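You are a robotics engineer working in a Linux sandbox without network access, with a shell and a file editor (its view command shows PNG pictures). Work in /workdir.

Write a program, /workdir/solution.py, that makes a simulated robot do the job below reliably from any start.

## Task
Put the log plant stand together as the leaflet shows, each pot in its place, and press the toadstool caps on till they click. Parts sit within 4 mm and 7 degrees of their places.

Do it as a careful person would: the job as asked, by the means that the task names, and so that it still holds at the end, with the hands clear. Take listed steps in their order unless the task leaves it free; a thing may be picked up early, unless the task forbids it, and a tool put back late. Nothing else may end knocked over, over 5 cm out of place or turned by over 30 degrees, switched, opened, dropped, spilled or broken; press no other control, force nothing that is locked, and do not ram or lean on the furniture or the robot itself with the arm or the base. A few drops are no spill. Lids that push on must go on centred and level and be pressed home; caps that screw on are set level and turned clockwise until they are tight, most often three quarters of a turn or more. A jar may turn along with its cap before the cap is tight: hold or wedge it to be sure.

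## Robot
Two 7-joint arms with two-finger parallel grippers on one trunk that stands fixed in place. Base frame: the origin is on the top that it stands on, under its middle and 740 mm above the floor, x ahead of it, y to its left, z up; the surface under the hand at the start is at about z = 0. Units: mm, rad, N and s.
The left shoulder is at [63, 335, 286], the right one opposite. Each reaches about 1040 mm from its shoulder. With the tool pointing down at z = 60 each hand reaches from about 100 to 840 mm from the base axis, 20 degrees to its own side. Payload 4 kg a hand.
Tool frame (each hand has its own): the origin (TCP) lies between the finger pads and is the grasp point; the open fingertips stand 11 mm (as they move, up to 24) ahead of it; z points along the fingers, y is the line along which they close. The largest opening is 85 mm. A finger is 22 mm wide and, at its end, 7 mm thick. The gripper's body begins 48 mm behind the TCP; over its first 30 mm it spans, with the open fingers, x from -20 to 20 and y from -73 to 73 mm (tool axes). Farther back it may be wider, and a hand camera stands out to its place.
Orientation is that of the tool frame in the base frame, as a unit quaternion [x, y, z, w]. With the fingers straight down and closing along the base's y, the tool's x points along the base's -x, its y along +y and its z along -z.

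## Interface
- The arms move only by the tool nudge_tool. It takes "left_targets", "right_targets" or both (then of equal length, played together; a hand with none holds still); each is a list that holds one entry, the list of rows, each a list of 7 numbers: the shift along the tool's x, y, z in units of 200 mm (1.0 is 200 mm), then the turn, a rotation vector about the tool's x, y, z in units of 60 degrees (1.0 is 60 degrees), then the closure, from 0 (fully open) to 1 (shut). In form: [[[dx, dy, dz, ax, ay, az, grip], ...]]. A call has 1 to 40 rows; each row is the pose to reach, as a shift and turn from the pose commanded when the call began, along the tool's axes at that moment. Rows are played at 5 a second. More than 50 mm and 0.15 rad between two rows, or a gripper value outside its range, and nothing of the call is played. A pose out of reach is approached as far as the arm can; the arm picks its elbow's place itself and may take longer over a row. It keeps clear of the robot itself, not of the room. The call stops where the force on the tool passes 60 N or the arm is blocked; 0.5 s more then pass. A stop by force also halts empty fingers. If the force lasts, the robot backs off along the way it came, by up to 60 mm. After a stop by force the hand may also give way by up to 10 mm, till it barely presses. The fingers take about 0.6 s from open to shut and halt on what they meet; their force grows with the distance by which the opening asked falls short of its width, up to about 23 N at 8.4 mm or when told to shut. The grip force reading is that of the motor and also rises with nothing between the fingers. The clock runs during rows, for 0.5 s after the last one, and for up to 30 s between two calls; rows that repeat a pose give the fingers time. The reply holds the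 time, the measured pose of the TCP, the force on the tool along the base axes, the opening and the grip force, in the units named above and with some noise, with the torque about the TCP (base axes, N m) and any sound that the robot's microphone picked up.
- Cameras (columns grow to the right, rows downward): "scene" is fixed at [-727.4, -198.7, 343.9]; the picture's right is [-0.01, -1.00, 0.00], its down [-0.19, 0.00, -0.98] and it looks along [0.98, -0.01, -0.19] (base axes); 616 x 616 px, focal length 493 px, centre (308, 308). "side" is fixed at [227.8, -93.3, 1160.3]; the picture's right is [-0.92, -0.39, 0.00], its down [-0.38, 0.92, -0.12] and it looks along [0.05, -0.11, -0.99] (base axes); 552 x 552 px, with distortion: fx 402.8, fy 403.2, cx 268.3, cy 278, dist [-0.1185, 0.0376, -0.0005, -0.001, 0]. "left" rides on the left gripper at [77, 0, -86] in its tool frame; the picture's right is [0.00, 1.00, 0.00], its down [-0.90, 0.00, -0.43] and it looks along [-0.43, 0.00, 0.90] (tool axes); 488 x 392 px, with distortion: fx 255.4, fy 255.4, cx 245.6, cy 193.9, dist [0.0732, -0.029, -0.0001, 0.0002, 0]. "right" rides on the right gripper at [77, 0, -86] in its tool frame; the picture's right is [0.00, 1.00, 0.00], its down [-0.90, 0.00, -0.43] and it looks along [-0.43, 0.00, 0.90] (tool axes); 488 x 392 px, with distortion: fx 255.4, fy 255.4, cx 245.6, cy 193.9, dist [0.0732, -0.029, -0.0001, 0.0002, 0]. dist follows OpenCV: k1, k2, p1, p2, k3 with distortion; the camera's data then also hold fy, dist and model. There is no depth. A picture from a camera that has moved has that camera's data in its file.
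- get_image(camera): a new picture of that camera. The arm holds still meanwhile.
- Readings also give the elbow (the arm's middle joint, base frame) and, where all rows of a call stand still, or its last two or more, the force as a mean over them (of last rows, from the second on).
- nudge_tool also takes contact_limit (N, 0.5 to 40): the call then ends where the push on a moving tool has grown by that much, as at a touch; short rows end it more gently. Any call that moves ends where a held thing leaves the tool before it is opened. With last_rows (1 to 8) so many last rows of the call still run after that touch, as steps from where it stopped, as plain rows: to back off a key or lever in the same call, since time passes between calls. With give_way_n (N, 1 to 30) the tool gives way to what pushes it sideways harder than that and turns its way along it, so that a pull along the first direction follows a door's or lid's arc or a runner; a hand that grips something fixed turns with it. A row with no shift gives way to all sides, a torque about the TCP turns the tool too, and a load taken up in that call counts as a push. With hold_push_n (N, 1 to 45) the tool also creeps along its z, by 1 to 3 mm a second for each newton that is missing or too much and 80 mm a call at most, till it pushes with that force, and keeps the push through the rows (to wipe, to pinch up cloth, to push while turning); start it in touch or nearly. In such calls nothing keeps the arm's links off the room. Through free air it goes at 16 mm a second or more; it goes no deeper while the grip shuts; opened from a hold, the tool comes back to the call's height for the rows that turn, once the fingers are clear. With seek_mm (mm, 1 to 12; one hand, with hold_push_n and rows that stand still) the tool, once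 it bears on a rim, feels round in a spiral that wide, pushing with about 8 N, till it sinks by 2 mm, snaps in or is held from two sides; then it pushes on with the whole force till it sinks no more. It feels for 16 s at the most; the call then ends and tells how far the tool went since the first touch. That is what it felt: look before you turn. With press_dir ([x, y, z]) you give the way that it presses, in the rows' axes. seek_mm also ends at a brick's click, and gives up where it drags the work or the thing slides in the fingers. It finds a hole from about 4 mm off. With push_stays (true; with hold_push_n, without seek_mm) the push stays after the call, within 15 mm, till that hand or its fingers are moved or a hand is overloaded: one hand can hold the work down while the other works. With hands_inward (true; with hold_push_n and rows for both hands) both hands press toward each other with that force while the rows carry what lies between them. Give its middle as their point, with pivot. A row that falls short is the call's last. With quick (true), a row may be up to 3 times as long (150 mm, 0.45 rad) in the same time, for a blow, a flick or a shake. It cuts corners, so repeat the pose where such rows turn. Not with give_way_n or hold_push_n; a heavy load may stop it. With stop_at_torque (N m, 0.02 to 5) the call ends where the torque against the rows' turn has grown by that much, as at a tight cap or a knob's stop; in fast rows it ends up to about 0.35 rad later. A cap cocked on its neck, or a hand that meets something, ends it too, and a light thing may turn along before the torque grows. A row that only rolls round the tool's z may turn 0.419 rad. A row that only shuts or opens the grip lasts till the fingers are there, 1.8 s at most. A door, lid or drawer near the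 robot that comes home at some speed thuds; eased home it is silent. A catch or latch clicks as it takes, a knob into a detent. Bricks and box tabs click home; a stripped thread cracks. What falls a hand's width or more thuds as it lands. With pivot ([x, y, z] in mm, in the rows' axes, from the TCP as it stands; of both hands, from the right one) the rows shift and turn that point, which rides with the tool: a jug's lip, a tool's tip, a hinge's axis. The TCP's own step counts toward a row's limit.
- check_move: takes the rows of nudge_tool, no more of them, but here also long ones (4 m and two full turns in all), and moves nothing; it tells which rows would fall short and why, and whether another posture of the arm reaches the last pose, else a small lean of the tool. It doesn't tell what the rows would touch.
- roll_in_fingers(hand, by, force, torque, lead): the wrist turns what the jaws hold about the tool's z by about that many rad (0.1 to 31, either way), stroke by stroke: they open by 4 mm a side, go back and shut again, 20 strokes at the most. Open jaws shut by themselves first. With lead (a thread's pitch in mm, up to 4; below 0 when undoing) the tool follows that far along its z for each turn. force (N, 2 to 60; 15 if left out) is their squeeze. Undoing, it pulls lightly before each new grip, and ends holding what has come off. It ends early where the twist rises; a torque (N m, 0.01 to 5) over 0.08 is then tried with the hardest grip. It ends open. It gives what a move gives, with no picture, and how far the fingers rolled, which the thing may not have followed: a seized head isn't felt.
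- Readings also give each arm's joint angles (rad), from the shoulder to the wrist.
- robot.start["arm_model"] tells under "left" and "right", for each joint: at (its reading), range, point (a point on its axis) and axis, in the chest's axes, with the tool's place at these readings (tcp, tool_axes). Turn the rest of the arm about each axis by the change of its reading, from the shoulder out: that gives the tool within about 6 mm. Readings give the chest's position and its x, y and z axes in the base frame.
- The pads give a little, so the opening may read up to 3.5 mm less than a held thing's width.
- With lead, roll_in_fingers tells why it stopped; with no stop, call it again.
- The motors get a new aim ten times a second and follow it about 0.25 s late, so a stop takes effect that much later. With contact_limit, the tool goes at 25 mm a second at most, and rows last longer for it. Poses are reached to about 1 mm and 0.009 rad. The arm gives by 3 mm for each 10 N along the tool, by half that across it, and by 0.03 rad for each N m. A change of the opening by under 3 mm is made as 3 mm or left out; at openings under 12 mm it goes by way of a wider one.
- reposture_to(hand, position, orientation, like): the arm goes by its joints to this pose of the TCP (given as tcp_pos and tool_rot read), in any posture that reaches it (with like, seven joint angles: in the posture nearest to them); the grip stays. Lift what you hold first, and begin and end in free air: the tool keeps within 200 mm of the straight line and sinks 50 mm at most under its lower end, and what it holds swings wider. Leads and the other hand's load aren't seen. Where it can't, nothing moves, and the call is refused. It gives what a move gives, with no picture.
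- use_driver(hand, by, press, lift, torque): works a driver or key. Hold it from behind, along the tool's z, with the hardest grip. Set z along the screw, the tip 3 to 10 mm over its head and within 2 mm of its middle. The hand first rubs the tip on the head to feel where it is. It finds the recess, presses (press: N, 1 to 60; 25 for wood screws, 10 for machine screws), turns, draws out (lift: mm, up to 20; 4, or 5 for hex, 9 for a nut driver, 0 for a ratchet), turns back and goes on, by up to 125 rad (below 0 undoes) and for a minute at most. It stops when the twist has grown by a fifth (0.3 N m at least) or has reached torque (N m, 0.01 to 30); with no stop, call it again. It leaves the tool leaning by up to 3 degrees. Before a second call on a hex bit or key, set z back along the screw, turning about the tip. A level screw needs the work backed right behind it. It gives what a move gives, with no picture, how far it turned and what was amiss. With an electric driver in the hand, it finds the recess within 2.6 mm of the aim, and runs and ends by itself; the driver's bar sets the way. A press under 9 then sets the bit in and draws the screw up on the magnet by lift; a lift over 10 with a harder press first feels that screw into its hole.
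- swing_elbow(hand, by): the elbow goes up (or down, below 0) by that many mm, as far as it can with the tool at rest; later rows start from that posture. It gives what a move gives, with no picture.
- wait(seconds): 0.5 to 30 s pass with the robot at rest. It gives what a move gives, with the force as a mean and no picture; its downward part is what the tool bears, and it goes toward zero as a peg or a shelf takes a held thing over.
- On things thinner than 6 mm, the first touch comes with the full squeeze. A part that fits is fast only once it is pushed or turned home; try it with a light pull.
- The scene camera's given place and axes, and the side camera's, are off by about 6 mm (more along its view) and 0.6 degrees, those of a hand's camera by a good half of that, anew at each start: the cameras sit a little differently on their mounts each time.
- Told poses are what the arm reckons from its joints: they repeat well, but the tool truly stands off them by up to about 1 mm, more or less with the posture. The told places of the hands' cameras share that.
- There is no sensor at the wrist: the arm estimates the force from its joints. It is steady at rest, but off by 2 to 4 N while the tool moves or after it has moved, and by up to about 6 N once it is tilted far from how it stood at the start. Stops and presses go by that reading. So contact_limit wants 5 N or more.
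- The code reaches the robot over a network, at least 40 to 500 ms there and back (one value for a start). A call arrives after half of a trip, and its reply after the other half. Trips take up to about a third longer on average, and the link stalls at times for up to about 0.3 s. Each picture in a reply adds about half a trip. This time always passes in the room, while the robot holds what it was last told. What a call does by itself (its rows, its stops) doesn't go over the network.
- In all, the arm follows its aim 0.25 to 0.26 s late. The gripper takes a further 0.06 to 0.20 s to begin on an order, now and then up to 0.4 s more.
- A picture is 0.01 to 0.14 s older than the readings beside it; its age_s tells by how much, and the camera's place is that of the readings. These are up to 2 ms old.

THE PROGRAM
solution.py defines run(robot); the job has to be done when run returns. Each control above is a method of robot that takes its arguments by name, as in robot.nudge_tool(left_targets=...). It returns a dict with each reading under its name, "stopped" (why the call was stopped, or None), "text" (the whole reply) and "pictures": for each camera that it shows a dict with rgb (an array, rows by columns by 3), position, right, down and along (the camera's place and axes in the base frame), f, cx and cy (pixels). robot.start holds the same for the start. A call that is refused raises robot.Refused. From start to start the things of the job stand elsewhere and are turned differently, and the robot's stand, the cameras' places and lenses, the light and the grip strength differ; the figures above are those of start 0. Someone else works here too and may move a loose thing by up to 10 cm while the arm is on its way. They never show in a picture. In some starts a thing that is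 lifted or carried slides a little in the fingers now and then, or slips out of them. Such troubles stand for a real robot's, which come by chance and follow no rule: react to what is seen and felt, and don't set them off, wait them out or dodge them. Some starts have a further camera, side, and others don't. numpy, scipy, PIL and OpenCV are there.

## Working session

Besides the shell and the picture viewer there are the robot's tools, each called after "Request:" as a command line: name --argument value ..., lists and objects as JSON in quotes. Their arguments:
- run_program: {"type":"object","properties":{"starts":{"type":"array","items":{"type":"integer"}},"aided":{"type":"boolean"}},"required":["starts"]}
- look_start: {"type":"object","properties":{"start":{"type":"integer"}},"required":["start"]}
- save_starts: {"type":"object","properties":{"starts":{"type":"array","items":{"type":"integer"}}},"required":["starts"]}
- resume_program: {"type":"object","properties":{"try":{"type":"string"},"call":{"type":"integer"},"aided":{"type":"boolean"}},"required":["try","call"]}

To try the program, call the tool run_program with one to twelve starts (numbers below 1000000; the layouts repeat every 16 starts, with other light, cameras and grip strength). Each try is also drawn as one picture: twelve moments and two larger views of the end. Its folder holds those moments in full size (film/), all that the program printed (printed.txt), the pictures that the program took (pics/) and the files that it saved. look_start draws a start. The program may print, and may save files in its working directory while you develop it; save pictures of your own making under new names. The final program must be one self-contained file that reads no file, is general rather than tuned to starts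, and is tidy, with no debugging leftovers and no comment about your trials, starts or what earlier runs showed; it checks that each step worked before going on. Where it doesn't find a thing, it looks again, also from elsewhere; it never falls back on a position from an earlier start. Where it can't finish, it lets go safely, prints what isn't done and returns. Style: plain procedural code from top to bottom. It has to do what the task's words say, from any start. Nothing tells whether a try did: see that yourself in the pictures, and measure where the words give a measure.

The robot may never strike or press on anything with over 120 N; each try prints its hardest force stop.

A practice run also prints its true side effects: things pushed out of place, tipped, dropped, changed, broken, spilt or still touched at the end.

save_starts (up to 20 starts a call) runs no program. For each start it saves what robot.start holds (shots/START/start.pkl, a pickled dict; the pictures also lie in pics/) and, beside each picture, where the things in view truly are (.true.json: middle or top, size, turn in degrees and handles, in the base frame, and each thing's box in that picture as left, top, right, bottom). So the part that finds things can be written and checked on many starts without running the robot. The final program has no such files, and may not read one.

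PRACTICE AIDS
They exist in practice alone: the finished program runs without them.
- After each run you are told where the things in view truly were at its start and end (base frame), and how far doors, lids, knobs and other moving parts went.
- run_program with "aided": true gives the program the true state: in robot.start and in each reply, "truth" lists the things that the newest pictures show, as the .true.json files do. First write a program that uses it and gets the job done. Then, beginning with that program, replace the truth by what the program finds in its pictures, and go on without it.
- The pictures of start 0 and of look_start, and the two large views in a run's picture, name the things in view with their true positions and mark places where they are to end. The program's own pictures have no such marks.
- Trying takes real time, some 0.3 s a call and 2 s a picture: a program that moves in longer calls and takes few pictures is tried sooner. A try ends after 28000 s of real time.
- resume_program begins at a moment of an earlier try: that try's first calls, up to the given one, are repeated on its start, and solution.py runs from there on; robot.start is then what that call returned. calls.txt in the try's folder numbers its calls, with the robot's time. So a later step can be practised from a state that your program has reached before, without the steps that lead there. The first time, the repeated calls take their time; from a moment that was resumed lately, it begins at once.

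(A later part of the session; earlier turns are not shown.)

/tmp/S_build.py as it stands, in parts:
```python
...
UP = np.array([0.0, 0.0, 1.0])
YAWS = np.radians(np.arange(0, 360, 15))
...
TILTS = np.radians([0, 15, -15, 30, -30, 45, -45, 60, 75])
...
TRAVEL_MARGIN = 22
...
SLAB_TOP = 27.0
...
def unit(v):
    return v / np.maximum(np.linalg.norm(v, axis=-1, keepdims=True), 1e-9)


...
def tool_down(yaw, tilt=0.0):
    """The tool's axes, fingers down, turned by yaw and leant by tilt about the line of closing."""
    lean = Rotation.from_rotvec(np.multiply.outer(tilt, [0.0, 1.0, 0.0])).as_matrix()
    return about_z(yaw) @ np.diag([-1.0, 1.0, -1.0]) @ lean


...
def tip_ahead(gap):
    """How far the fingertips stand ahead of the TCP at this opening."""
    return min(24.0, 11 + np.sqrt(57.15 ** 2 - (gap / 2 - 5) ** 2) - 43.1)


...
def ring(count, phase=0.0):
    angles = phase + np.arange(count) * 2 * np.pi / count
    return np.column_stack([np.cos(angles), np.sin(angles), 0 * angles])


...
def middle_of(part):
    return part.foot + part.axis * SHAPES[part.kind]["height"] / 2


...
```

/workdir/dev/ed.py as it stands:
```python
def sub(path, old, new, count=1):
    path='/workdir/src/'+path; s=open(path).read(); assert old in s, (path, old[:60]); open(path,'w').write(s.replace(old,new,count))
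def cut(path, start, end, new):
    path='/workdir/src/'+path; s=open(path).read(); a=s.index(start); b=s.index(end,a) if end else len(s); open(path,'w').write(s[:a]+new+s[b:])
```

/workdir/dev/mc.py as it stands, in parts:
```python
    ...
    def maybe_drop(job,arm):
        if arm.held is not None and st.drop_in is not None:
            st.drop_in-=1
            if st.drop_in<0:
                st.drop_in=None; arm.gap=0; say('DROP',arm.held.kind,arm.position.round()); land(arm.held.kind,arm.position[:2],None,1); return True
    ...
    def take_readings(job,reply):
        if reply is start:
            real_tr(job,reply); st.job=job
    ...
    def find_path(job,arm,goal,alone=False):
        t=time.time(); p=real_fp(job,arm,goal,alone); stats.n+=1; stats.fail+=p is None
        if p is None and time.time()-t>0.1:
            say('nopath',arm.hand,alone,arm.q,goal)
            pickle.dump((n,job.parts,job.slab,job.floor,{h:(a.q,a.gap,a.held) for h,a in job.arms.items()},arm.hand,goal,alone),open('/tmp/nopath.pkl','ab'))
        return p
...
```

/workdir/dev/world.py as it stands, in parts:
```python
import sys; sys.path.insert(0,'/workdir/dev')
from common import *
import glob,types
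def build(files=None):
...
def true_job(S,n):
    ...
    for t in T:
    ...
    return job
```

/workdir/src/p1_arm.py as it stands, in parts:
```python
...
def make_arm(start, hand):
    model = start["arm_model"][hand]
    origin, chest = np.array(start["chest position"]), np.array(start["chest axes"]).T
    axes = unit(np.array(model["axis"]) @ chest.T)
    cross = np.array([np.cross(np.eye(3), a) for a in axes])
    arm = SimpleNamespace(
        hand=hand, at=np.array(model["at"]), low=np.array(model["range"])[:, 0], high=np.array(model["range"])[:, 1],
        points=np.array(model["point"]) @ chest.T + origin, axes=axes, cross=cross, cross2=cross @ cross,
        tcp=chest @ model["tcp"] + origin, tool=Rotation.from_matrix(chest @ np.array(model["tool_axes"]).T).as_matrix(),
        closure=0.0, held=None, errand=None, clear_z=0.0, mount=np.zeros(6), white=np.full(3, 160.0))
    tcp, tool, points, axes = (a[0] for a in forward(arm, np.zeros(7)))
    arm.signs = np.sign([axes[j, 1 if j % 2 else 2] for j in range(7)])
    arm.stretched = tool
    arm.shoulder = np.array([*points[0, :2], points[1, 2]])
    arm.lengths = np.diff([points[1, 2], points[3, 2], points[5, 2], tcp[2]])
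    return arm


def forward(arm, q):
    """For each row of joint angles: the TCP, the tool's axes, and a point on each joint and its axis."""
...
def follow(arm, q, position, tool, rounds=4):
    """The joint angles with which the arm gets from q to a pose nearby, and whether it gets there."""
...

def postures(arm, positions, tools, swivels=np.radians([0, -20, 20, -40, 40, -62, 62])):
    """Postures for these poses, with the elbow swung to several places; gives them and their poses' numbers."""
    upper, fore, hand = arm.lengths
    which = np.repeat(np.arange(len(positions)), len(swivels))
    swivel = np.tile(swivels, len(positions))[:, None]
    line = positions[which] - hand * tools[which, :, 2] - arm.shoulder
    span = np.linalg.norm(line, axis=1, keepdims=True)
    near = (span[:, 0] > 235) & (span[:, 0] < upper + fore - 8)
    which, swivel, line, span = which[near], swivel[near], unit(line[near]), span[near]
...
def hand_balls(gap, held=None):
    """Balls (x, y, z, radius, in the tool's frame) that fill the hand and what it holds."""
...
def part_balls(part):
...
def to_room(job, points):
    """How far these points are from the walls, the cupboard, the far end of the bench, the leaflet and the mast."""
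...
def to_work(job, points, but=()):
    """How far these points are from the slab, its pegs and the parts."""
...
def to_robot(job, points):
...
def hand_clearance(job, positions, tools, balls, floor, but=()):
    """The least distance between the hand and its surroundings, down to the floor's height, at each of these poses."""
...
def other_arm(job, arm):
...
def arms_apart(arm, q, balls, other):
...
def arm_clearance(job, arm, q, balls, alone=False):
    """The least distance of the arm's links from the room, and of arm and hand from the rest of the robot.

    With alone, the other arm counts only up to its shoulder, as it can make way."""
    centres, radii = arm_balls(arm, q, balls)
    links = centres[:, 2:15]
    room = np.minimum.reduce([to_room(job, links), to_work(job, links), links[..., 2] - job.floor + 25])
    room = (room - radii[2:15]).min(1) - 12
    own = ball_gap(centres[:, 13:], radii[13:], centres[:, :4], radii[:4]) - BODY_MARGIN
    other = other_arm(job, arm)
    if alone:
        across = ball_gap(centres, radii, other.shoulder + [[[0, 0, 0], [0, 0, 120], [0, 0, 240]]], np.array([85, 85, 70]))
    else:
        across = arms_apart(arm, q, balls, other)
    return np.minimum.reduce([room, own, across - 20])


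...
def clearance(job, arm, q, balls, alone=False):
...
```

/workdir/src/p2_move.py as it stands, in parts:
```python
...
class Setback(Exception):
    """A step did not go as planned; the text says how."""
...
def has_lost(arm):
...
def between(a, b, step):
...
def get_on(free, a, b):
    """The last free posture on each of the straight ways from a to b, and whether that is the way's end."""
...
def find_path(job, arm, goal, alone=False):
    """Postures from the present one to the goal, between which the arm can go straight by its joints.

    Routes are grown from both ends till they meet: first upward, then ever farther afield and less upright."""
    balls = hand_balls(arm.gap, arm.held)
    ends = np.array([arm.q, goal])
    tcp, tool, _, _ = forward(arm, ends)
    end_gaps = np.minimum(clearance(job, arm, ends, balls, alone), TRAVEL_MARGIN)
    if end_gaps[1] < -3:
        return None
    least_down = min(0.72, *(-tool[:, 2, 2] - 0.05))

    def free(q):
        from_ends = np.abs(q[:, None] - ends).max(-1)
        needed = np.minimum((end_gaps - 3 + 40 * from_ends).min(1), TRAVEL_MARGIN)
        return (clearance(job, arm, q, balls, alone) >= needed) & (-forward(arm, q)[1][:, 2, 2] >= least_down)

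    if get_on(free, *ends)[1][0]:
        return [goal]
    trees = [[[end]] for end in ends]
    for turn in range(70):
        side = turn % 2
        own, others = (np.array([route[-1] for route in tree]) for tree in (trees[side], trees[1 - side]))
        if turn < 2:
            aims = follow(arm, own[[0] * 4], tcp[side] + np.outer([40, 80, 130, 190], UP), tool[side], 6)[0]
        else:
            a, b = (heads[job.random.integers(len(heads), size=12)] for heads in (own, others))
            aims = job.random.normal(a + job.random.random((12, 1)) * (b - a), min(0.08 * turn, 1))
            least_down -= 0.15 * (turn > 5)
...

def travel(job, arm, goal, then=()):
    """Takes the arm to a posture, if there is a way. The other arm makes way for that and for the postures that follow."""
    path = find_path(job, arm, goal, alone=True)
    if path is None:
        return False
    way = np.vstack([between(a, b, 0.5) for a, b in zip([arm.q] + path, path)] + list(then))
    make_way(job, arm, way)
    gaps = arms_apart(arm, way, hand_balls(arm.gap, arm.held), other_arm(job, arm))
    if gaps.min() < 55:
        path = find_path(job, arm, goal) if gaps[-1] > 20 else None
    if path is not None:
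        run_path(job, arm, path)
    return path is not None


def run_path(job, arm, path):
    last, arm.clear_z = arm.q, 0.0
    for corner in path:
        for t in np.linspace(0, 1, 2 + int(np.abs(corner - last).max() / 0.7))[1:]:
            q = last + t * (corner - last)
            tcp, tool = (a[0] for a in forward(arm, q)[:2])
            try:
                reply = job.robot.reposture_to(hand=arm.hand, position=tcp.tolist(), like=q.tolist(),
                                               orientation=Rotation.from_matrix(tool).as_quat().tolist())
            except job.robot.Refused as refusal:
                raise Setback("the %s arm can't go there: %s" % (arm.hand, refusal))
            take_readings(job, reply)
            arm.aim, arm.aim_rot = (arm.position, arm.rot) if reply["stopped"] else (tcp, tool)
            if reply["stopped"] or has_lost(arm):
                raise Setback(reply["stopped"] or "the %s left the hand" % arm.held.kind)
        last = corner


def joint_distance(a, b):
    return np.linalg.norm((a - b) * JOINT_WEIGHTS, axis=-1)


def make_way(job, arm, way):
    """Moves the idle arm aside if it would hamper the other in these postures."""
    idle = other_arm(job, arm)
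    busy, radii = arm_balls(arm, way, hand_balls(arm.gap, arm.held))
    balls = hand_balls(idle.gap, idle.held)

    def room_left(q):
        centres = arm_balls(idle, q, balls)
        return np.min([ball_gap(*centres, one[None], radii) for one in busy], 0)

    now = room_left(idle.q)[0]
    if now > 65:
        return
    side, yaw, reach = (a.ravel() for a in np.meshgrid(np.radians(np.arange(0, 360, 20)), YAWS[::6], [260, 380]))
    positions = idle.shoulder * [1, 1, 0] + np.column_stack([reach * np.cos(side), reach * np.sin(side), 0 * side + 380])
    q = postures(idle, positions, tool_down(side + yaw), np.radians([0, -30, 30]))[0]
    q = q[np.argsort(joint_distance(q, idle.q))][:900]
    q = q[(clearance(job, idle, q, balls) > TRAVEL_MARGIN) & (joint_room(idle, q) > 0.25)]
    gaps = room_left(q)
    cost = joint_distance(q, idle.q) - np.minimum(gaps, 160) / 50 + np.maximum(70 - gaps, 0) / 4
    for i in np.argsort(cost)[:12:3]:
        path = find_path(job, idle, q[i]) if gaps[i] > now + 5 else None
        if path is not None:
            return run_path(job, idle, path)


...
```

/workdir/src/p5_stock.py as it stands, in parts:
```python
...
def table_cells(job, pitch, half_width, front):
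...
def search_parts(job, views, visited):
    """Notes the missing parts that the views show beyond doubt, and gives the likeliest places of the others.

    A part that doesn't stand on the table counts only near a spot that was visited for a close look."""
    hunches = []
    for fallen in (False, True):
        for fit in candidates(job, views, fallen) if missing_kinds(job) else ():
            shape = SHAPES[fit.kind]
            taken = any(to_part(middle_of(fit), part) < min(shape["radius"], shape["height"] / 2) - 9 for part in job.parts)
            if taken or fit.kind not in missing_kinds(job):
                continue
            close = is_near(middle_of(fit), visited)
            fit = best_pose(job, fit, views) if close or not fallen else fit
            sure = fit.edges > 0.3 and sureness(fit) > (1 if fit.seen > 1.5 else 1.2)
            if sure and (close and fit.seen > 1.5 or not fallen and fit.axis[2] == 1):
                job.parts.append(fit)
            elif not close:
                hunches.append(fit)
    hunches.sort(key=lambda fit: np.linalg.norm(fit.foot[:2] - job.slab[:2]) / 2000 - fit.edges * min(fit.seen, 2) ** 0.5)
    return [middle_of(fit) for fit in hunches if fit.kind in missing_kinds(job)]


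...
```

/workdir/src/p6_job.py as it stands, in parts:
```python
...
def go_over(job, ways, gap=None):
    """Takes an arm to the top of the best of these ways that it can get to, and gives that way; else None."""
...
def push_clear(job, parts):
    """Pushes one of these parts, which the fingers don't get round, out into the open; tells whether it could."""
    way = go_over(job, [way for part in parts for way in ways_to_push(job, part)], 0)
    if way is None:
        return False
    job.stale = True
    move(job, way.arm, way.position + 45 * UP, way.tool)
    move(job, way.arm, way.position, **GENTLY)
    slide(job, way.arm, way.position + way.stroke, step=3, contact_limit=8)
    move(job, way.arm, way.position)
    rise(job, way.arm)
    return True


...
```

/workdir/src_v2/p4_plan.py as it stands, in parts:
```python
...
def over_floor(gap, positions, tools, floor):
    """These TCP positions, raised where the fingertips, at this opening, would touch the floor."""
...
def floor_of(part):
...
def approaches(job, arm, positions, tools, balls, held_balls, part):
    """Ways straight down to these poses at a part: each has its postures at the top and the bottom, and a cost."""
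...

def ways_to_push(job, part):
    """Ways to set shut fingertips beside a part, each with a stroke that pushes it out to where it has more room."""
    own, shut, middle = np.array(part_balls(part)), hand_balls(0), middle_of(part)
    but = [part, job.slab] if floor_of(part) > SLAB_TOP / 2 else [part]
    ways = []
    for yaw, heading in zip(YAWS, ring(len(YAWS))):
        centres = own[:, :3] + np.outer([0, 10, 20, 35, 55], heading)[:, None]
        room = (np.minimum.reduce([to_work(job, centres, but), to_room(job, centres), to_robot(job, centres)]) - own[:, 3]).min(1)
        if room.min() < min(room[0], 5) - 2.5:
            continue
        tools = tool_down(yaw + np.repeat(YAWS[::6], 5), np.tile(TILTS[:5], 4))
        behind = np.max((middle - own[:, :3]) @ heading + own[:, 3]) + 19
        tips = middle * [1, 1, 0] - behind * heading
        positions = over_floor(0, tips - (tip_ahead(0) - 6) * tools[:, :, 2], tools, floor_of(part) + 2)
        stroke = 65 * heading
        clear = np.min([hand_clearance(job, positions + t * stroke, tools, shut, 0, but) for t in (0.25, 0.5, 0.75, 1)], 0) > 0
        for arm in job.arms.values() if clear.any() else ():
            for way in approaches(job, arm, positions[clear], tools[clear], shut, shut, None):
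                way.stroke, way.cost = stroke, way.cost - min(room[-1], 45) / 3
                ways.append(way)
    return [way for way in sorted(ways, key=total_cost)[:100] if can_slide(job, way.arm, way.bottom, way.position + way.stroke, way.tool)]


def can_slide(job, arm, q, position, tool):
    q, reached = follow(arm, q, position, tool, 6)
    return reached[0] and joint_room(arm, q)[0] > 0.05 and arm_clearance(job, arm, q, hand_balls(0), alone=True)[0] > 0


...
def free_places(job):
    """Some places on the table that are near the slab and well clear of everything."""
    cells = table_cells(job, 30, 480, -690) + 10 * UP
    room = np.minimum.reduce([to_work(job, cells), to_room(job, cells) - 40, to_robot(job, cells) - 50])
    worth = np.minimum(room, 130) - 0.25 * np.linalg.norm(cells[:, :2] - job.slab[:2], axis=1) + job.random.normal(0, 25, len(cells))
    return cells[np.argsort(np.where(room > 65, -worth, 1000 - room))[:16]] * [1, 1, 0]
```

```bash
cd /workdir/dev; cp -r ../src ../src_v3; python - <<'E'
from ed import *
sub('p1_arm.py','''def postures(arm, positions''','''def bearing(arm, q):
    """How straight down the tool points and how straight up the elbow stands, as cosines."""
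    _, tool, points, _ = forward(arm, q)
    line = points[:, 5] - points[:, 1]
    return -tool[:, 2, 2], np.sum(unit(np.cross(line, points[:, 3] - points[:, 1])) * unit(np.cross(line, UP)), 1)


def postures(arm, positions''')
sub('p1_arm.py','closure=0.0, held=None, errand=None, clear_z=0.0,','closure=0.0, held=None, errand=None, clear_z=0.0, bumps=[],')
sub('p1_arm.py','links[..., 2] - job.floor + 25]','links[..., 2] - job.floor + 35]')
cut('p2_move.py','''    Routes are grown from both ends''','''    if get_on(free, *ends)[1][0]:''','''    Routes are grown from both ends till they meet: first upward, then ever farther afield and less upright.
    The elbow stays up, as the robot takes other postures than those asked for where it is not."""
    balls = hand_balls(arm.gap, arm.held)
    ends = np.array([arm.q, goal])
    tcp, tool, _, _ = forward(arm, ends)
    end_gaps = np.minimum(clearance(job, arm, ends, balls, alone), TRAVEL_MARGIN)
    if end_gaps[1] < -3:
        return None
    least_down, least_up = np.minimum([0.72, 0.4], np.min(bearing(arm, ends), 1) - 0.05)

    def free(q):
        from_ends = np.abs(q[:, None] - ends).max(-1)
        needed = np.minimum((end_gaps - 3 + 40 * from_ends).min(1), TRAVEL_MARGIN)
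        down, up = bearing(arm, q)
        untried = np.all([joint_distance(q, bump) > 0.4 * joint_distance(arm.q, bump).clip(0, 2) for bump in arm.bumps], 0)
        return (clearance(job, arm, q, balls, alone) >= needed) & (down >= least_down) & (up >= least_up) & untried

''')
cut('p2_move.py','def travel(','def joint_distance','''def travel(job, arm, goal, then=()):
    """Takes the arm to a posture, if there is a way. The other arm makes way for that and for the postures that follow."""
    for _ in range(3):
        path = find_path(job, arm, goal, alone=True)
        if path is None:
            break
        way = np.vstack([between(a, b, 0.5) for a, b in zip([arm.q] + path, path)] + list(then))
        make_way(job, arm, way)
        gaps = arms_apart(arm, way, hand_balls(arm.gap, arm.held), other_arm(job, arm))
        if gaps.min() < 55:
            path = find_path(job, arm, goal) if gaps[-1] > 20 else None
        if path is None:
            break
        if run_path(job, arm, path):
            return True
    return False


def reposture(job, arm, q):
    """Sends the arm to a posture; gives the reply, or None if the robot finds no way there."""
    tcp, tool = (a[0] for a in forward(arm, q)[:2])
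    try:
        reply = job.robot.reposture_to(hand=arm.hand, position=tcp.tolist(), like=q.tolist(),
                                       orientation=Rotation.from_matrix(tool).as_quat().tolist())
    except job.robot.Refused:
        return None
    take_readings(job, reply)
    arm.aim, arm.aim_rot = (arm.position, arm.rot) if reply["stopped"] else (tcp, tool)
    return reply


def run_path(job, arm, path):
    """Takes the arm along a path in short legs; tells whether the robot kept to it. From a bump it goes back."""
    arm.clear_z, leg = 0.0, job.random.uniform(0.6, 0.75)
    for a, b in zip([arm.q] + path, path):
        for q in np.linspace(a, b, 2 + int(np.abs(b - a).max() / leg))[1:]:
            before, reply = arm.q, reposture(job, arm, q)
            if reply is None:
                return False
            if has_lost(arm) or "left the tool" in reply["text"]:
                raise Setback("the part left the %s hand" % arm.hand)
            if reply["stopped"]:
                arm.bumps.append(arm.q)
                reposture(job, arm, before)
                raise Setback(reply["stopped"])
            if np.abs(arm.q - q).max() > 0.6 or np.linalg.norm(np.diff(forward(arm, [arm.q, q])[2][:, 3], axis=0)) > 45:
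                return False
    return True


''')
sub('p2_move.py','''        path = find_path(job, idle, q[i]) if gaps[i] > now + 5 else None
        if path is not None:
            return run_path(job, idle, path)
''','''        path = find_path(job, idle, q[i]) if gaps[i] > now + 5 else None
        if path is not None and run_path(job, idle, path):
            break
''')
sub('p5_stock.py','''    for fallen in (False, True):
        for fit in candidates''','''    for fallen in (True, False) if visited else (False, True):
        for fit in candidates''')
sub('p4_plan.py','cells = table_cells(job, 30, 480, -690)','cells = table_cells(job, 30, 480, -650)')
cut('p4_plan.py','def ways_to_push(','def can_slide','''def ways_to_push(job, part, yaws, tilts):
    """Ways to set shut fingertips beside a part, each with a stroke that pushes it out to where it has more room."""
    own, shut, middle = np.array(part_balls(part)), hand_balls(0), middle_of(part)
    but = [part, job.slab] if floor_of(part) > SLAB_TOP / 2 else [part]
    ways = []
    for yaw, heading in zip(YAWS, ring(len(YAWS))):
        centres = own[:, :3] + np.outer([0, 10, 20, 35, 55], heading)[:, None]
        room = (np.minimum.reduce([to_work(job, centres, but), to_room(job, centres), to_robot(job, centres)]) - own[:, 3]).min(1)
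        if room.min() < min(room[0], 5) - 2.5:
            continue
        tools = tool_down(yaw + np.repeat(yaws, len(tilts)), np.tile(tilts, len(yaws)))
        behind = np.max((middle - own[:, :3]) @ heading + own[:, 3]) + 19
        tips = middle * [1, 1, 0] - behind * heading
        positions = over_floor(0, tips - (tip_ahead(0) - 6) * tools[:, :, 2], tools, floor_of(part) + 2)
        stroke = 65 * heading
        clear = np.min([hand_clearance(job, positions + t * stroke, tools, shut, 0, but) for t in (0.25, 0.5, 0.75, 1)], 0) > 0
        for arm in job.arms.values() if clear.any() else ():
            for way in approaches(job, arm, positions[clear], tools[clear], shut, shut, None):
                way.stroke, way.cost = stroke, way.cost - min(room[-1], 45) / 3
                ways.append(way)
    return [way for way in sorted(ways, key=total_cost)[:100] if can_slide(job, way.arm, way.bottom, way.position + way.stroke, way.tool)]


''')
sub('p6_job.py','''    way = go_over(job, [way for part in parts for way in ways_to_push(job, part)], 0)
    if way is None:
        return False
''','''    for yaws, tilts in ((YAWS[::6], TILTS[:5]), (YAWS[::2], TILTS[1:8])):
        way = go_over(job, [way for part in parts for way in ways_to_push(job, part, yaws, tilts)], 0)
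        if way is not None:
            break
    else:
        return False
''')
E
cat mc.py; cat mcs.sh; cat stuck.py
```

```text
"""Monte Carlo of the planner and the job's logic with a kinematic mock: python mc.py first last [drop probability]"""
import sys; sys.path.insert(0,'/workdir/dev')
from world import *
import time,copy,traceback
NS=types.SimpleNamespace
np.set_printoptions(linewidth=220,suppress=True,precision=2)
def simulate(seed,pdrop,verbose=False,S=None):
    S=S or build(); n=seed%16; rng=np.random.default_rng(seed+1000); UP=S.UP
    W=true_job(S,n); start=load(n); ev=[]; st=NS(t=0.,moved=False,drop_in=None,minc=99,push=None)
    W.parts=[S.make_part(p.kind,p.foot) for p in W.parts]
    say=lambda *a:(ev.append(' '.join(map(str,a))),verbose and print(*a))
    victim=None if rng.random()<0.3 else W.parts[rng.integers(13)]
    def room(part,W=W):
        b=np.array(S.part_balls(part)); c=b[:,:3]
        but=[part]+([W.slab] if S.floor_of(part)>10 else [])
        y=S.in_frame(W.wall,c)[:,1]
        return (np.minimum.reduce([S.to_work(W,c,but),S.to_room(W,c)+W.wall_doubt*300,S.to_robot(W,c),y+800])-b[:,3]).min()
    def shove():
        for k in range(200):
            d=rng.uniform(40,100)*S.ring(1,rng.uniform(0,7))[0]
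            if victim is None:
                old=W.slab; W.slab=old+[d[0],d[1],rng.normal(0,0.05)]
                rim=S.on_table(W.slab,S.slab_outline()[0]*1.08,10)
                if min(S.to_work(W,rim,[W.slab]).min(),S.to_room(W,rim).min(),S.to_robot(W,rim).min())>5: return say('SLAB moved',old,W.slab)
                W.slab=old
            else:
                old=victim.foot; victim.foot=old+d
                if room(victim)>8: return say('moved',victim.kind,old,victim.foot)
                victim.foot=old
    def land(kind,xy,axis,far):
        for k in range(300):
            if axis is None:
                rests=list(S.SHAPES[kind]['rests'])[1:]; tilt=0 if rng.random()<0.25 else np.radians(rests[rng.integers(len(rests))])
                ax=np.sin(tilt)*S.ring(1,rng.uniform(0,7))[0]+np.cos(tilt)*UP
            else: ax=axis
            mid=np.append(xy+rng.normal(0,(12+k)*(far>0)+k/3,2),0); z=27*(S.to_slab(W,mid)<-5)
            p=S.make_part(kind,mid-ax*[1,1,0]*S.SHAPES[kind]['height']/2+(z+S.foot_height(kind,ax))*UP,ax)
            if room(p)>0: break
        if far and z==0:
            lying=abs(ax[2])<0.5; way=np.cross(UP,ax)*rng.choice([-1,1]) if lying else S.ring(1,rng.uniform(0,7))[0]
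            for k in range(int(rng.exponential(100 if lying else 40)/2)):
                p.foot=p.foot+2*way
                if room(p)<0: p.foot=p.foot-2*way; break
        W.parts.append(p); say('  lands',kind,S.middle_of(p).round(),'tilt',round(np.degrees(np.arccos(ax[2]))),'room',round(room(p)))
    def set_q(job,arm,q):
        st.t+=np.abs(q-arm.q).max()/0.33
        arm.q=q; tcp,rot=(a[0] for a in S.forward(arm,q)[:2]); arm.position,arm.rot=tcp,rot
    def maybe_drop(job,arm):
        if arm.held is not None and st.drop_in is not None:
            st.drop_in-=1
            if st.drop_in<0:
                st.drop_in=None; arm.gap=0; say('DROP',arm.held.kind,arm.position.round()); land(arm.held.kind,arm.position[:2],None,1); return True
    def slide(job,arm,position=None,tool=None,closure=None,step=40,dwell=0,**o):
        position=arm.aim if position is None else position; tool=arm.aim_rot if tool is None else tool
        q=arm.q; a=arm.position
        for t in np.linspace(0,1,2+int(np.linalg.norm(position-a)/25))[1:]: q,ok=S.follow(arm,q,a+t*(position-a),tool)
        if not ok[0] or S.joint_room(arm,q)[0]<0: say('UNREACHED',position,q)
        up=position[2]-a[2]
        set_q(job,arm,q[0]); arm.aim,arm.aim_rot=position,tool; st.t+=1.5
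        if step==3 and o.get('contact_limit')==8:
            p=min([p for p in W.parts if p.step is None],key=lambda p:S.to_part(a*[1,1,0]+UP*(S.floor_of(p)+8),p)); W.parts=[x for x in W.parts if x is not p]
            say('PUSH',p.kind,S.middle_of(p).round(),(position-a).round()); land(p.kind,(S.middle_of(p)+(position-a)*55/65)[:2],p.axis,0)
        if closure is not None:
            arm.closure=closure; arm.gap=85*(1-closure)
            if closure==1 and st.taking is not None:
                p=st.taking; st.taking=None; arm.gap=S.SHAPES[p.kind]['width']; W.parts=[x for x in W.parts if x is not p]
                st.drop_in=rng.choice([0,0,0,1,2]) if rng.random()<pdrop else None
        if arm.held is None and arm.gap==0 and o.get('contact_limit')==10: job.clicks+=1
        lost=up>30 and arm.gap>3 and maybe_drop(job,arm)
        return dict(stopped='the held thing left the tool' if lost else None,text='')
    def run_path(job,arm,path):
        arm.clear_z=0; balls=S.hand_balls(arm.gap,arm.held)
        for q in path:
            W.arms=job.arms; W.floor=0; qs=S.between(arm.q,q,0.05); c=S.clearance(W,arm,qs,balls).min()
            st.minc=min(st.minc,c)
            if c<-5: say('NEAR',arm.hand,round(c))
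            set_q(job,arm,q); arm.aim,arm.aim_rot=arm.position,arm.rot; st.t+=1.5
            if maybe_drop(job,arm): raise S.Setback('left the hand')
    def sync(job):
        job.slab=W.slab.copy(); job.parts=[]
        for p in W.parts:
            k=copy.copy(p); k.true=p; job.parts.append(k)
    def get_bearings(job):
        job.leaflet,job.wall=W.leaflet,W.wall; v=S.survey(job,0); job.wall_doubt=0.01; job.slab=W.slab.copy()
        if len(v)<8: say('survey views',len(v))
        for h in (300,170):
            for arm in job.arms.values():
                v=S.look_round(job,[arm],S.on_table(job.slab,(0,0),27),h)
                if len(v)<3: say('cal views',arm.hand,h,len(v))
            sync(job); job.floor=45
        if victim is None: shove(); sync(job)
    def take_stock(job):
        v=S.look_round(job,job.arms.values(),S.on_table(job.slab,(0,0),70),340,tilt=-0.3)
        if not v: raise S.Setback('no camera gets to the slab')
        clicked={p.step for p in job.parts if p.clicked}
        if S.open_steps(job) and all(a.held is None for a in job.arms.values()): S.survey(job,0)
        sync(job)
        for p in job.parts: p.clicked=p.step in clicked
    def sight(job,arm,part):
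        t=getattr(part,'true',None)
        if t is victim and t is not None and not st.moved: st.moved=True; shove()
        t=min([p for p in W.parts if p.kind==part.kind and p.step is None],key=lambda p:np.linalg.norm(S.middle_of(p)-S.middle_of(part)))
        if np.linalg.norm(S.middle_of(t)-S.middle_of(part))>12 or t.axis@part.axis<0.95: raise S.Setback('not where it was')
        part.foot,part.axis=t.foot,t.axis; st.taking=t if sys._getframe(1).f_code.co_name=='take' else None
        return True
    st.taking=None; st.stuck=0
    real_release=S.release
    def release(job,arm):
        h=S.held_part(arm); last=job.parts[-1]; st.drop_in=None
        if last.step is not None: W.parts.append(S.make_part(h.kind,last.foot,UP,last.step))
        else:
            lean=np.degrees(np.arccos(np.clip(h.axis[2],-1,1))); sh=S.SHAPES[h.kind]
            tip=68 if h.kind in('cap','saucer') else np.degrees(np.arctan2(sh['profile'][0][0],sh['height']*0.45))-3
            say('SETDOWN',h.kind,S.middle_of(h).round(),'lean',round(lean),'tool',round(np.degrees(np.arccos(np.clip(-arm.rot[2,2],-1,1)))))
            t=np.radians(0 if lean<tip else list(sh['rests'])[-1]); land(h.kind,S.middle_of(h)[:2],np.sin(t)*S.unit(h.axis*[1,1,0]+[1e-6,0,0])+np.cos(t)*UP,0)
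        real_release(job,arm)
    def fit_held(job,arm,view,freedom):
        p=S.held_part(arm); p.edges=p.merit=1; return p
    def take_readings(job,reply):
        if reply is start:
            real_tr(job,reply); st.job=job
    real_tr=S.take_readings; real_fp=S.find_path; stats=NS(fail=0,n=0)
    def find_path(job,arm,goal,alone=False):
        t=time.time(); p=real_fp(job,arm,goal,alone); stats.n+=1; stats.fail+=p is None
        if p is None and time.time()-t>0.1:
            say('nopath',arm.hand,alone,arm.q,goal)
            pickle.dump((n,job.parts,job.slab,job.floor,{h:(a.q,a.gap,a.held) for h,a in job.arms.items()},arm.hand,goal,alone),open('/tmp/nopath.pkl','ab'))
        return p
    real_fetch=S.fetch
    def fetch(job,step):
        st.taking=None
        if verbose: print('fetch',step,S.STEPS[step])
        try: return real_fetch(job,step)
        except S.Setback as e:
            if 'no hand' in str(e):
                j=NS(**{k:v for k,v in vars(job).items() if k!='robot'}); pickle.dump((j,step),open('/tmp/stuck/%d.pkl'%seed,'wb'))
                st.stuck+=1
                if st.stuck>=3: job.unease=99
            raise
    new=dict(slide=slide,run_path=run_path,get_bearings=get_bearings,take_stock=take_stock,sight=sight,release=release,fit_held=fit_held,take_readings=take_readings,
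             look=lambda job,c:NS(),track_slab=lambda *a:0,is_seated=lambda *a:True,make_model=lambda p:None,find_path=find_path,fetch=fetch,
             print=lambda *a:say(*a))
    old={k:S.__dict__.get(k) for k in new}; S.__dict__.update(new); t=time.process_time()
    try: S.run(NS(start=start,wait=lambda seconds:None,Refused=KeyError))
    except Exception: say('CRASH',traceback.format_exc())
    S.__dict__.update(old)
    order=[p.step for p in W.parts if p.step is not None]
    ok=ev[-1].startswith('The plant') and order==list(range(13))
    print('OK  ' if ok else 'FAIL',seed,'t %.0f cpu %.0f minc %.0f paths %d/%d'%(st.t,time.process_time()-t,st.minc,stats.fail,stats.n),*['%s %d'%(k,sum(e.startswith(k) for e in ev)) for k in('DROP','SETDOWN','PUSH','Setback: no','Setback: there','NEAR','UNREACHED','SLAB')],flush=True)
    if not ok or any(e.startswith(('NEAR','UNREACHED')) for e in ev):
        for e in ev[:40]: print('        ',e)
    return st.job,ok
if __name__=='__main__':
    S=build()
    for seed in range(int(sys.argv[1]),int(sys.argv[2])): simulate(seed,float(sys.argv[3]),len(sys.argv)>4,S)
#!/bin/bash
# mcs.sh pdrop seeds...
export OMP_NUM_THREADS=1 OPENBLAS_NUM_THREADS=1
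p=$1; shift
printf "%s\n" "$@" | xargs -P2 -I{} sh -c "python /workdir/dev/mc.py {} \$(({}+1)) $p"
"""top views of stuck states: python stuck.py [seeds]"""
from world import *
import os
np.set_printoptions(linewidth=220,suppress=True,precision=2)
S=build()
seeds=sys.argv[1:] or sorted(f[:-4] for f in os.listdir('/tmp/stuck'))
ims=[]
for seed in seeds:
    job,step=pickle.load(open(f'/tmp/stuck/{seed}.pkl','rb'))
    wanted=[p for p in job.parts if p.step is None and p.kind==S.STEPS[step][0]]
    c=S.middle_of(wanted[0]); R=220; N=330
    xs,ys=np.meshgrid(np.linspace(c[0]-R,c[0]+R,N),np.linspace(c[1]+R,c[1]-R,N))
    im=np.full((N,N,3),255,np.uint8)
    for z in (12,35,55,80,110,150):
        P=np.stack([xs,ys,0*xs+z],-1)
        im[S.to_room(job,P)<=0.1]=(200-z,200-z,255-z); im[S.to_robot(job,P)<0]=(90,90,90); im[S.to_work(job,P,wanted)<0]=(220-z,190-z,150-z)
    for z in (5,12,20,35,55,80,110):
        for w in wanted: im[S.to_part(np.stack([xs,ys,0*xs+z],-1),w)<0]=(255,0,0)
    cv2.putText(im,f'{seed} {wanted[0].kind} {np.degrees(np.arccos(wanted[0].axis[2])):.0f} {c.round()}',(3,14),0,0.42,(0,0,0),1); ims.append(im)
    if len(sys.argv)>1:
        for part in wanted:
            print(seed,part.kind,part.foot,part.axis,'takes',[[len(S.ways_to_take(job,a,part,t)) for t in S.TILTS] for a in job.arms.values()],'push',len(S.ways_to_push(job,part)))
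sheet(ims,5,'/workdir/view/v.png')
```

```bash
cd /workdir/dev; python - <<'E'
s=open('mc.py').read()
s=s.replace("""            if maybe_drop(job,arm): raise S.Setback('left the hand')
""","""            if maybe_drop(job,arm): raise S.Setback('left the hand')
        return True
""")
open('mc.py','w').write(s)
E
mkdir -p /tmp/stuck; rm -f /tmp/stuck/* /tmp/nopath.pkl; time ./mcs.sh 0.15 $(seq 0 23) 2>&1 | cut -c1-200 > /tmp/mc1.txt; grep -E "^(OK|FAIL)" /tmp/mc1.txt | sort -k2 -n
```

```text
OK   0 t 651 cpu 18 minc 22 paths 0/75 DROP 0 SETDOWN 0 PUSH 0 Setback: no 1 Setback: there 0 NEAR 0 UNREACHED 0 SLAB 0
OK   1 t 1072 cpu 40 minc 22 paths 1/164 DROP 5 SETDOWN 3 PUSH 0 Setback: no 1 Setback: there 0 NEAR 0 UNREACHED 0 SLAB 0
FAIL 2 t 647 cpu 22 minc 20 paths 1/112 DROP 3 SETDOWN 0 PUSH 0 Setback: no 4 Setback: there 0 NEAR 0 UNREACHED 0 SLAB 0
OK   3 t 622 cpu 17 minc 20 paths 0/65 DROP 0 SETDOWN 0 PUSH 0 Setback: no 0 Setback: there 0 NEAR 0 UNREACHED 0 SLAB 1
OK   4 t 897 cpu 28 minc 18 paths 0/120 DROP 3 SETDOWN 3 PUSH 0 Setback: no 1 Setback: there 0 NEAR 0 UNREACHED 0 SLAB 1
FAIL 5 t 261 cpu 13 minc -17 paths 0/46 DROP 0 SETDOWN 0 PUSH 0 Setback: no 3 Setback: there 0 NEAR 1 UNREACHED 0 SLAB 1
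FAIL 6 t 736 cpu 38 minc 11 paths 9/105 DROP 1 SETDOWN 0 PUSH 0 Setback: no 3 Setback: there 0 NEAR 0 UNREACHED 0 SLAB 0
OK   7 t 755 cpu 21 minc 4 paths 0/90 DROP 1 SETDOWN 1 PUSH 0 Setback: no 0 Setback: there 0 NEAR 0 UNREACHED 0 SLAB 1
OK   8 t 602 cpu 18 minc 22 paths 0/63 DROP 0 SETDOWN 0 PUSH 0 Setback: no 0 Setback: there 0 NEAR 0 UNREACHED 0 SLAB 1
OK   9 t 788 cpu 25 minc 22 paths 1/97 DROP 2 SETDOWN 1 PUSH 0 Setback: no 0 Setback: there 0 NEAR 0 UNREACHED 0 SLAB 1
FAIL 10 t 303 cpu 19 minc 19 paths 0/56 DROP 0 SETDOWN 0 PUSH 0 Setback: no 3 Setback: there 0 NEAR 0 UNREACHED 0 SLAB 1
OK   11 t 672 cpu 18 minc 13 paths 0/80 DROP 1 SETDOWN 1 PUSH 0 Setback: no 0 Setback: there 0 NEAR 0 UNREACHED 0 SLAB 1
OK   12 t 751 cpu 21 minc 19 paths 0/95 DROP 1 SETDOWN 1 PUSH 0 Setback: no 1 Setback: there 0 NEAR 0 UNREACHED 0 SLAB 0
FAIL 13 t 828 cpu 28 minc 11 paths 0/121 DROP 1 SETDOWN 0 PUSH 1 Setback: no 4 Setback: there 0 NEAR 0 UNREACHED 0 SLAB 0
OK   14 t 647 cpu 20 minc 20 paths 0/76 DROP 0 SETDOWN 0 PUSH 0 Setback: no 1 Setback: there 0 NEAR 0 UNREACHED 0 SLAB 0
OK   15 t 1022 cpu 49 minc 18 paths 5/135 DROP 2 SETDOWN 1 PUSH 0 Setback: no 1 Setback: there 0 NEAR 0 UNREACHED 0 SLAB 0
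OK   16 t 1031 cpu 37 minc -4 paths 0/134 DROP 3 SETDOWN 3 PUSH 0 Setback: no 1 Setback: there 0 NEAR 0 UNREACHED 0 SLAB 1
OK   17 t 631 cpu 26 minc 23 paths 2/86 DROP 0 SETDOWN 0 PUSH 0 Setback: no 1 Setback: there 0 NEAR 0 UNREACHED 0 SLAB 0
OK   18 t 691 cpu 21 minc 20 paths 1/85 DROP 1 SETDOWN 0 PUSH 0 Setback: no 1 Setback: there 0 NEAR 0 UNREACHED 0 SLAB 0
OK   19 t 834 cpu 25 minc 20 paths 0/98 DROP 2 SETDOWN 3 PUSH 0 Setback: no 0 Setback: there 0 NEAR 0 UNREACHED 0 SLAB 1
OK   20 t 633 cpu 19 minc 18 paths 0/79 DROP 0 SETDOWN 0 PUSH 0 Setback: no 1 Setback: there 0 NEAR 0 UNREACHED 0 SLAB 0
FAIL 21 t 335 cpu 11 minc -17 paths 0/60 DROP 1 SETDOWN 0 PUSH 0 Setback: no 3 Setback: there 0 NEAR 1 UNREACHED 0 SLAB 0
OK   22 t 1044 cpu 45 minc 7 paths 9/135 DROP 4 SETDOWN 2 PUSH 0 Setback: no 0 Setback: there 0 NEAR 0 UNREACHED 0 SLAB 1
OK   23 t 667 cpu 14 minc 19 paths 0/81 DROP 0 SETDOWN 0 PUSH 0 Setback: no 1 Setback: there 0 NEAR 0 UNREACHED 0 SLAB 0
real	5m21.664s
user	10m0.484s
sys	0m4.385s
```

```bash
cd /workdir/dev; grep -A14 FAIL /tmp/mc1.txt | grep -v "^OK" | cut -c1-170; python stuck.py
```

```text
FAIL 2 t 647 cpu 22 minc 20 paths 1/112 DROP 3 SETDOWN 0 PUSH 0 Setback: no 4 Setback: there 0 NEAR 0 UNREACHED 0 SLAB 0
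         survey views 7
         moved stalk [451. -70.   0.] [373.35 -35.78   0.  ]
         Setback: not where it was
         DROP cap [ 222. -311.  116.]
           lands cap [ 245. -309.   10.] tilt 180 room 50
         Setback: the held thing left the tool
         DROP cap [ 256. -315.  115.]
           lands cap [ 255. -294.   10.] tilt 0 room 33
         Setback: the held thing left the tool
         nopath left False [ 1.13  0.83 -0.    0.94  0.    1.37  0.7 ] [ 0.04 -0.35  1.78  1.48  0.34  1.58  1.23]
         DROP short log [ 57.  78. 130.]
           lands short log [40. 58. 18.] tilt 91 room 1
         Setback: the held thing left the tool
         Setback: no hand gets at the short log
--
FAIL 5 t 261 cpu 13 minc -17 paths 0/46 DROP 0 SETDOWN 0 PUSH 0 Setback: no 3 Setback: there 0 NEAR 1 UNREACHED 0 SLAB 1
         NEAR left -17
         survey views 7
         SLAB moved [ 222.   -190.     -0.79] [ 298.62 -142.62   -0.81]
         Setback: no hand gets at the stalk
         Setback: no hand gets at the stalk
         Setback: no hand gets at the stalk
         Not done: stalk (right peg), cap (left peg), cap (right peg), short log (short peg), medium log (medium peg), tall log (tall peg), saucer (short peg), saucer (me
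FAIL 6 t 736 cpu 38 minc 11 paths 9/105 DROP 1 SETDOWN 0 PUSH 0 Setback: no 3 Setback: there 0 NEAR 0 UNREACHED 0 SLAB 0
         nopath left False [ 1.19  0.87 -0.    0.55 -0.    1.72  2.47] [ 2.79  0.16  0.    1.45 -0.    1.53  1.57]
         nopath left False [ 1.19  0.87 -0.    0.55 -0.    1.72  2.47] [ 2.79  0.16  0.    1.45 -0.    1.53  0.  ]
         nopath left False [ 1.19  0.87 -0.    0.55 -0.    1.72  2.47] [ 2.27  0.4  -1.31  1.42  0.38  1.61  2.75]
         nopath left False [ 2.79  0.16  0.    1.45 -0.    1.53 -1.57] [ 0.51 -0.37 -1.82  1.43 -0.36  1.62 -1.13]
         nopath left False [ 2.79  0.16  0.    1.45 -0.    1.53 -1.57] [ 0.51 -0.37 -1.82  1.43 -0.36  1.62  2.01]
         nopath left False [ 2.79  0.16  0.    1.45 -0.    1.53 -1.57] [ 0.51 -0.37 -1.82  1.43  2.79 -1.62  0.43]
         nopath left False [ 2.79  0.16  0.    1.45 -0.    1.53 -1.57] [-0.31 -0.35  1.78  1.48  0.34  1.58 -0.34]
         nopath left True [ 2.79  0.16  0.    1.45 -0.    1.53 -1.57] [ 2.16  0.44  0.7   1.43 -0.28  1.38 -2.5 ]
         nopath left False [ 2.16  0.44  0.7   1.43 -0.28  1.38 -1.45] [ 2.79  0.16  0.    1.45 -0.    1.53 -1.57]
         DROP blue pot [ 378. -242.  229.]
           lands blue pot [ 380. -247.   48.] tilt 78 room 2
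         Setback: left the hand
         Setback: no hand gets at the blue pot
         Setback: no hand gets at the blue pot
--
FAIL 10 t 303 cpu 19 minc 19 paths 0/56 DROP 0 SETDOWN 0 PUSH 0 Setback: no 3 Setback: there 0 NEAR 0 UNREACHED 0 SLAB 1
         SLAB moved [ 322.   -292.     -1.57] [ 352.97 -207.03   -1.59]
         Setback: no hand gets at the cap
         Setback: no hand gets at the cap
         Setback: no hand gets at the cap
         Not done: cap (right peg), short log (short peg), medium log (medium peg), tall log (tall peg), saucer (short peg), saucer (medium peg), saucer (tall peg), blue 
FAIL 13 t 828 cpu 28 minc 11 paths 0/121 DROP 1 SETDOWN 0 PUSH 1 Setback: no 4 Setback: there 0 NEAR 0 UNREACHED 0 SLAB 0
         moved short log [118. 151.   0.] [70.71 97.45  0.  ]
         Setback: not where it was
         DROP saucer [ 648. -262.  113.]
           lands saucer [788. -73.  29.] tilt 90 room 1
         Setback: the held thing left the tool
         PUSH saucer [788. -73.  29.] [-46.  46.  -0.]
           lands saucer [749. -34.  29.] tilt 90 room 2
         Setback: no hand gets at the saucer
         Setback: no hand gets at the saucer
         Setback: no hand gets at the saucer
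         Not done: saucer (tall peg), blue pot (short peg), white pot (medium peg), orange pot (tall peg)
--
FAIL 21 t 335 cpu 11 minc -17 paths 0/60 DROP 1 SETDOWN 0 PUSH 0 Setback: no 3 Setback: there 0 NEAR 1 UNREACHED 0 SLAB 0
         NEAR left -17
         survey views 7
         DROP stalk [ 181. -346.  119.]
           lands stalk [ 120. -351.   22.] tilt 0 room 0
         Setback: the held thing left the tool
         Setback: no hand gets at the stalk
         Setback: no hand gets at the stalk
         Setback: no hand gets at the stalk
         Not done: stalk (right peg), cap (left peg), cap (right peg), short log (short peg), medium log (medium peg), tall log (tall peg), saucer (short peg), saucer (me
```

View /workdir/view/v.png

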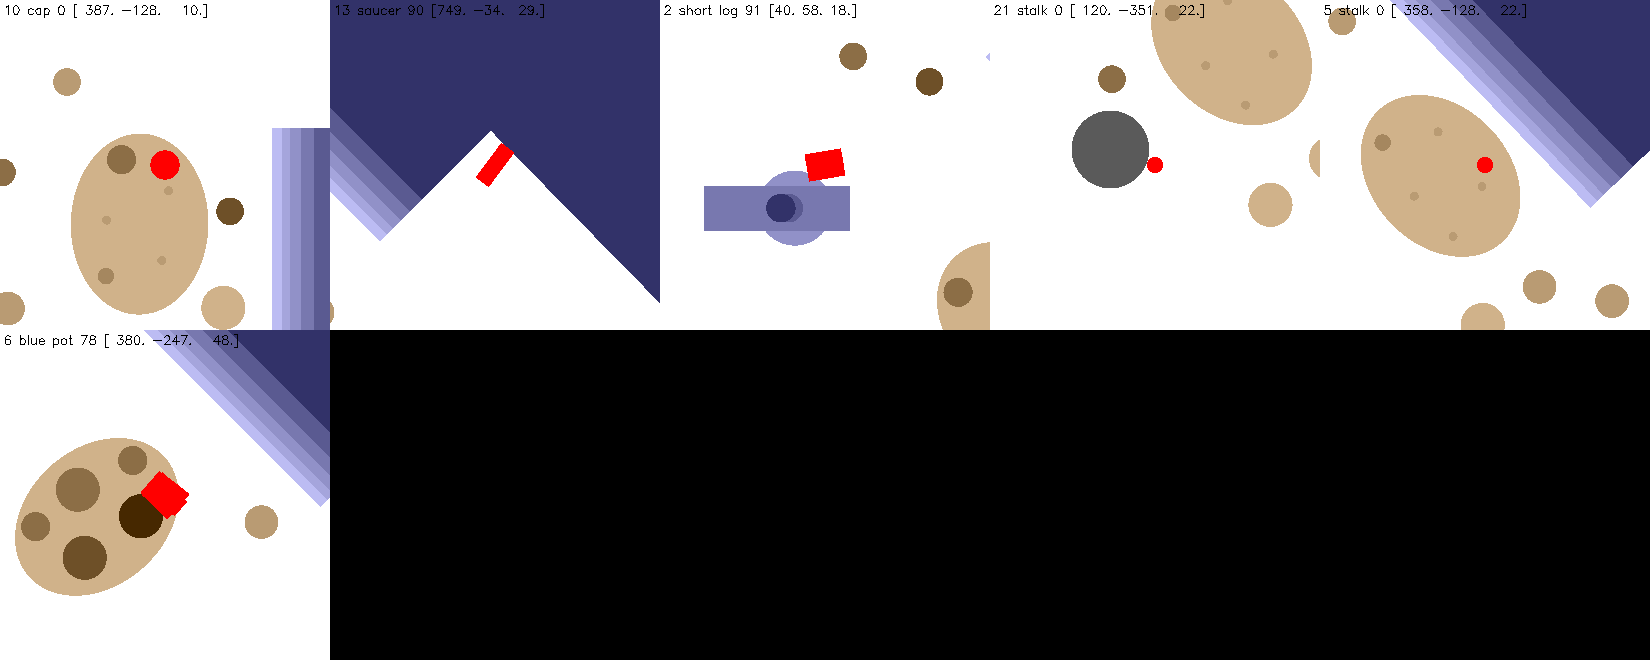

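```bash
cd /workdir
cat src/p*.py dev/spy.py > solution.py
```

```text
(no output)
```

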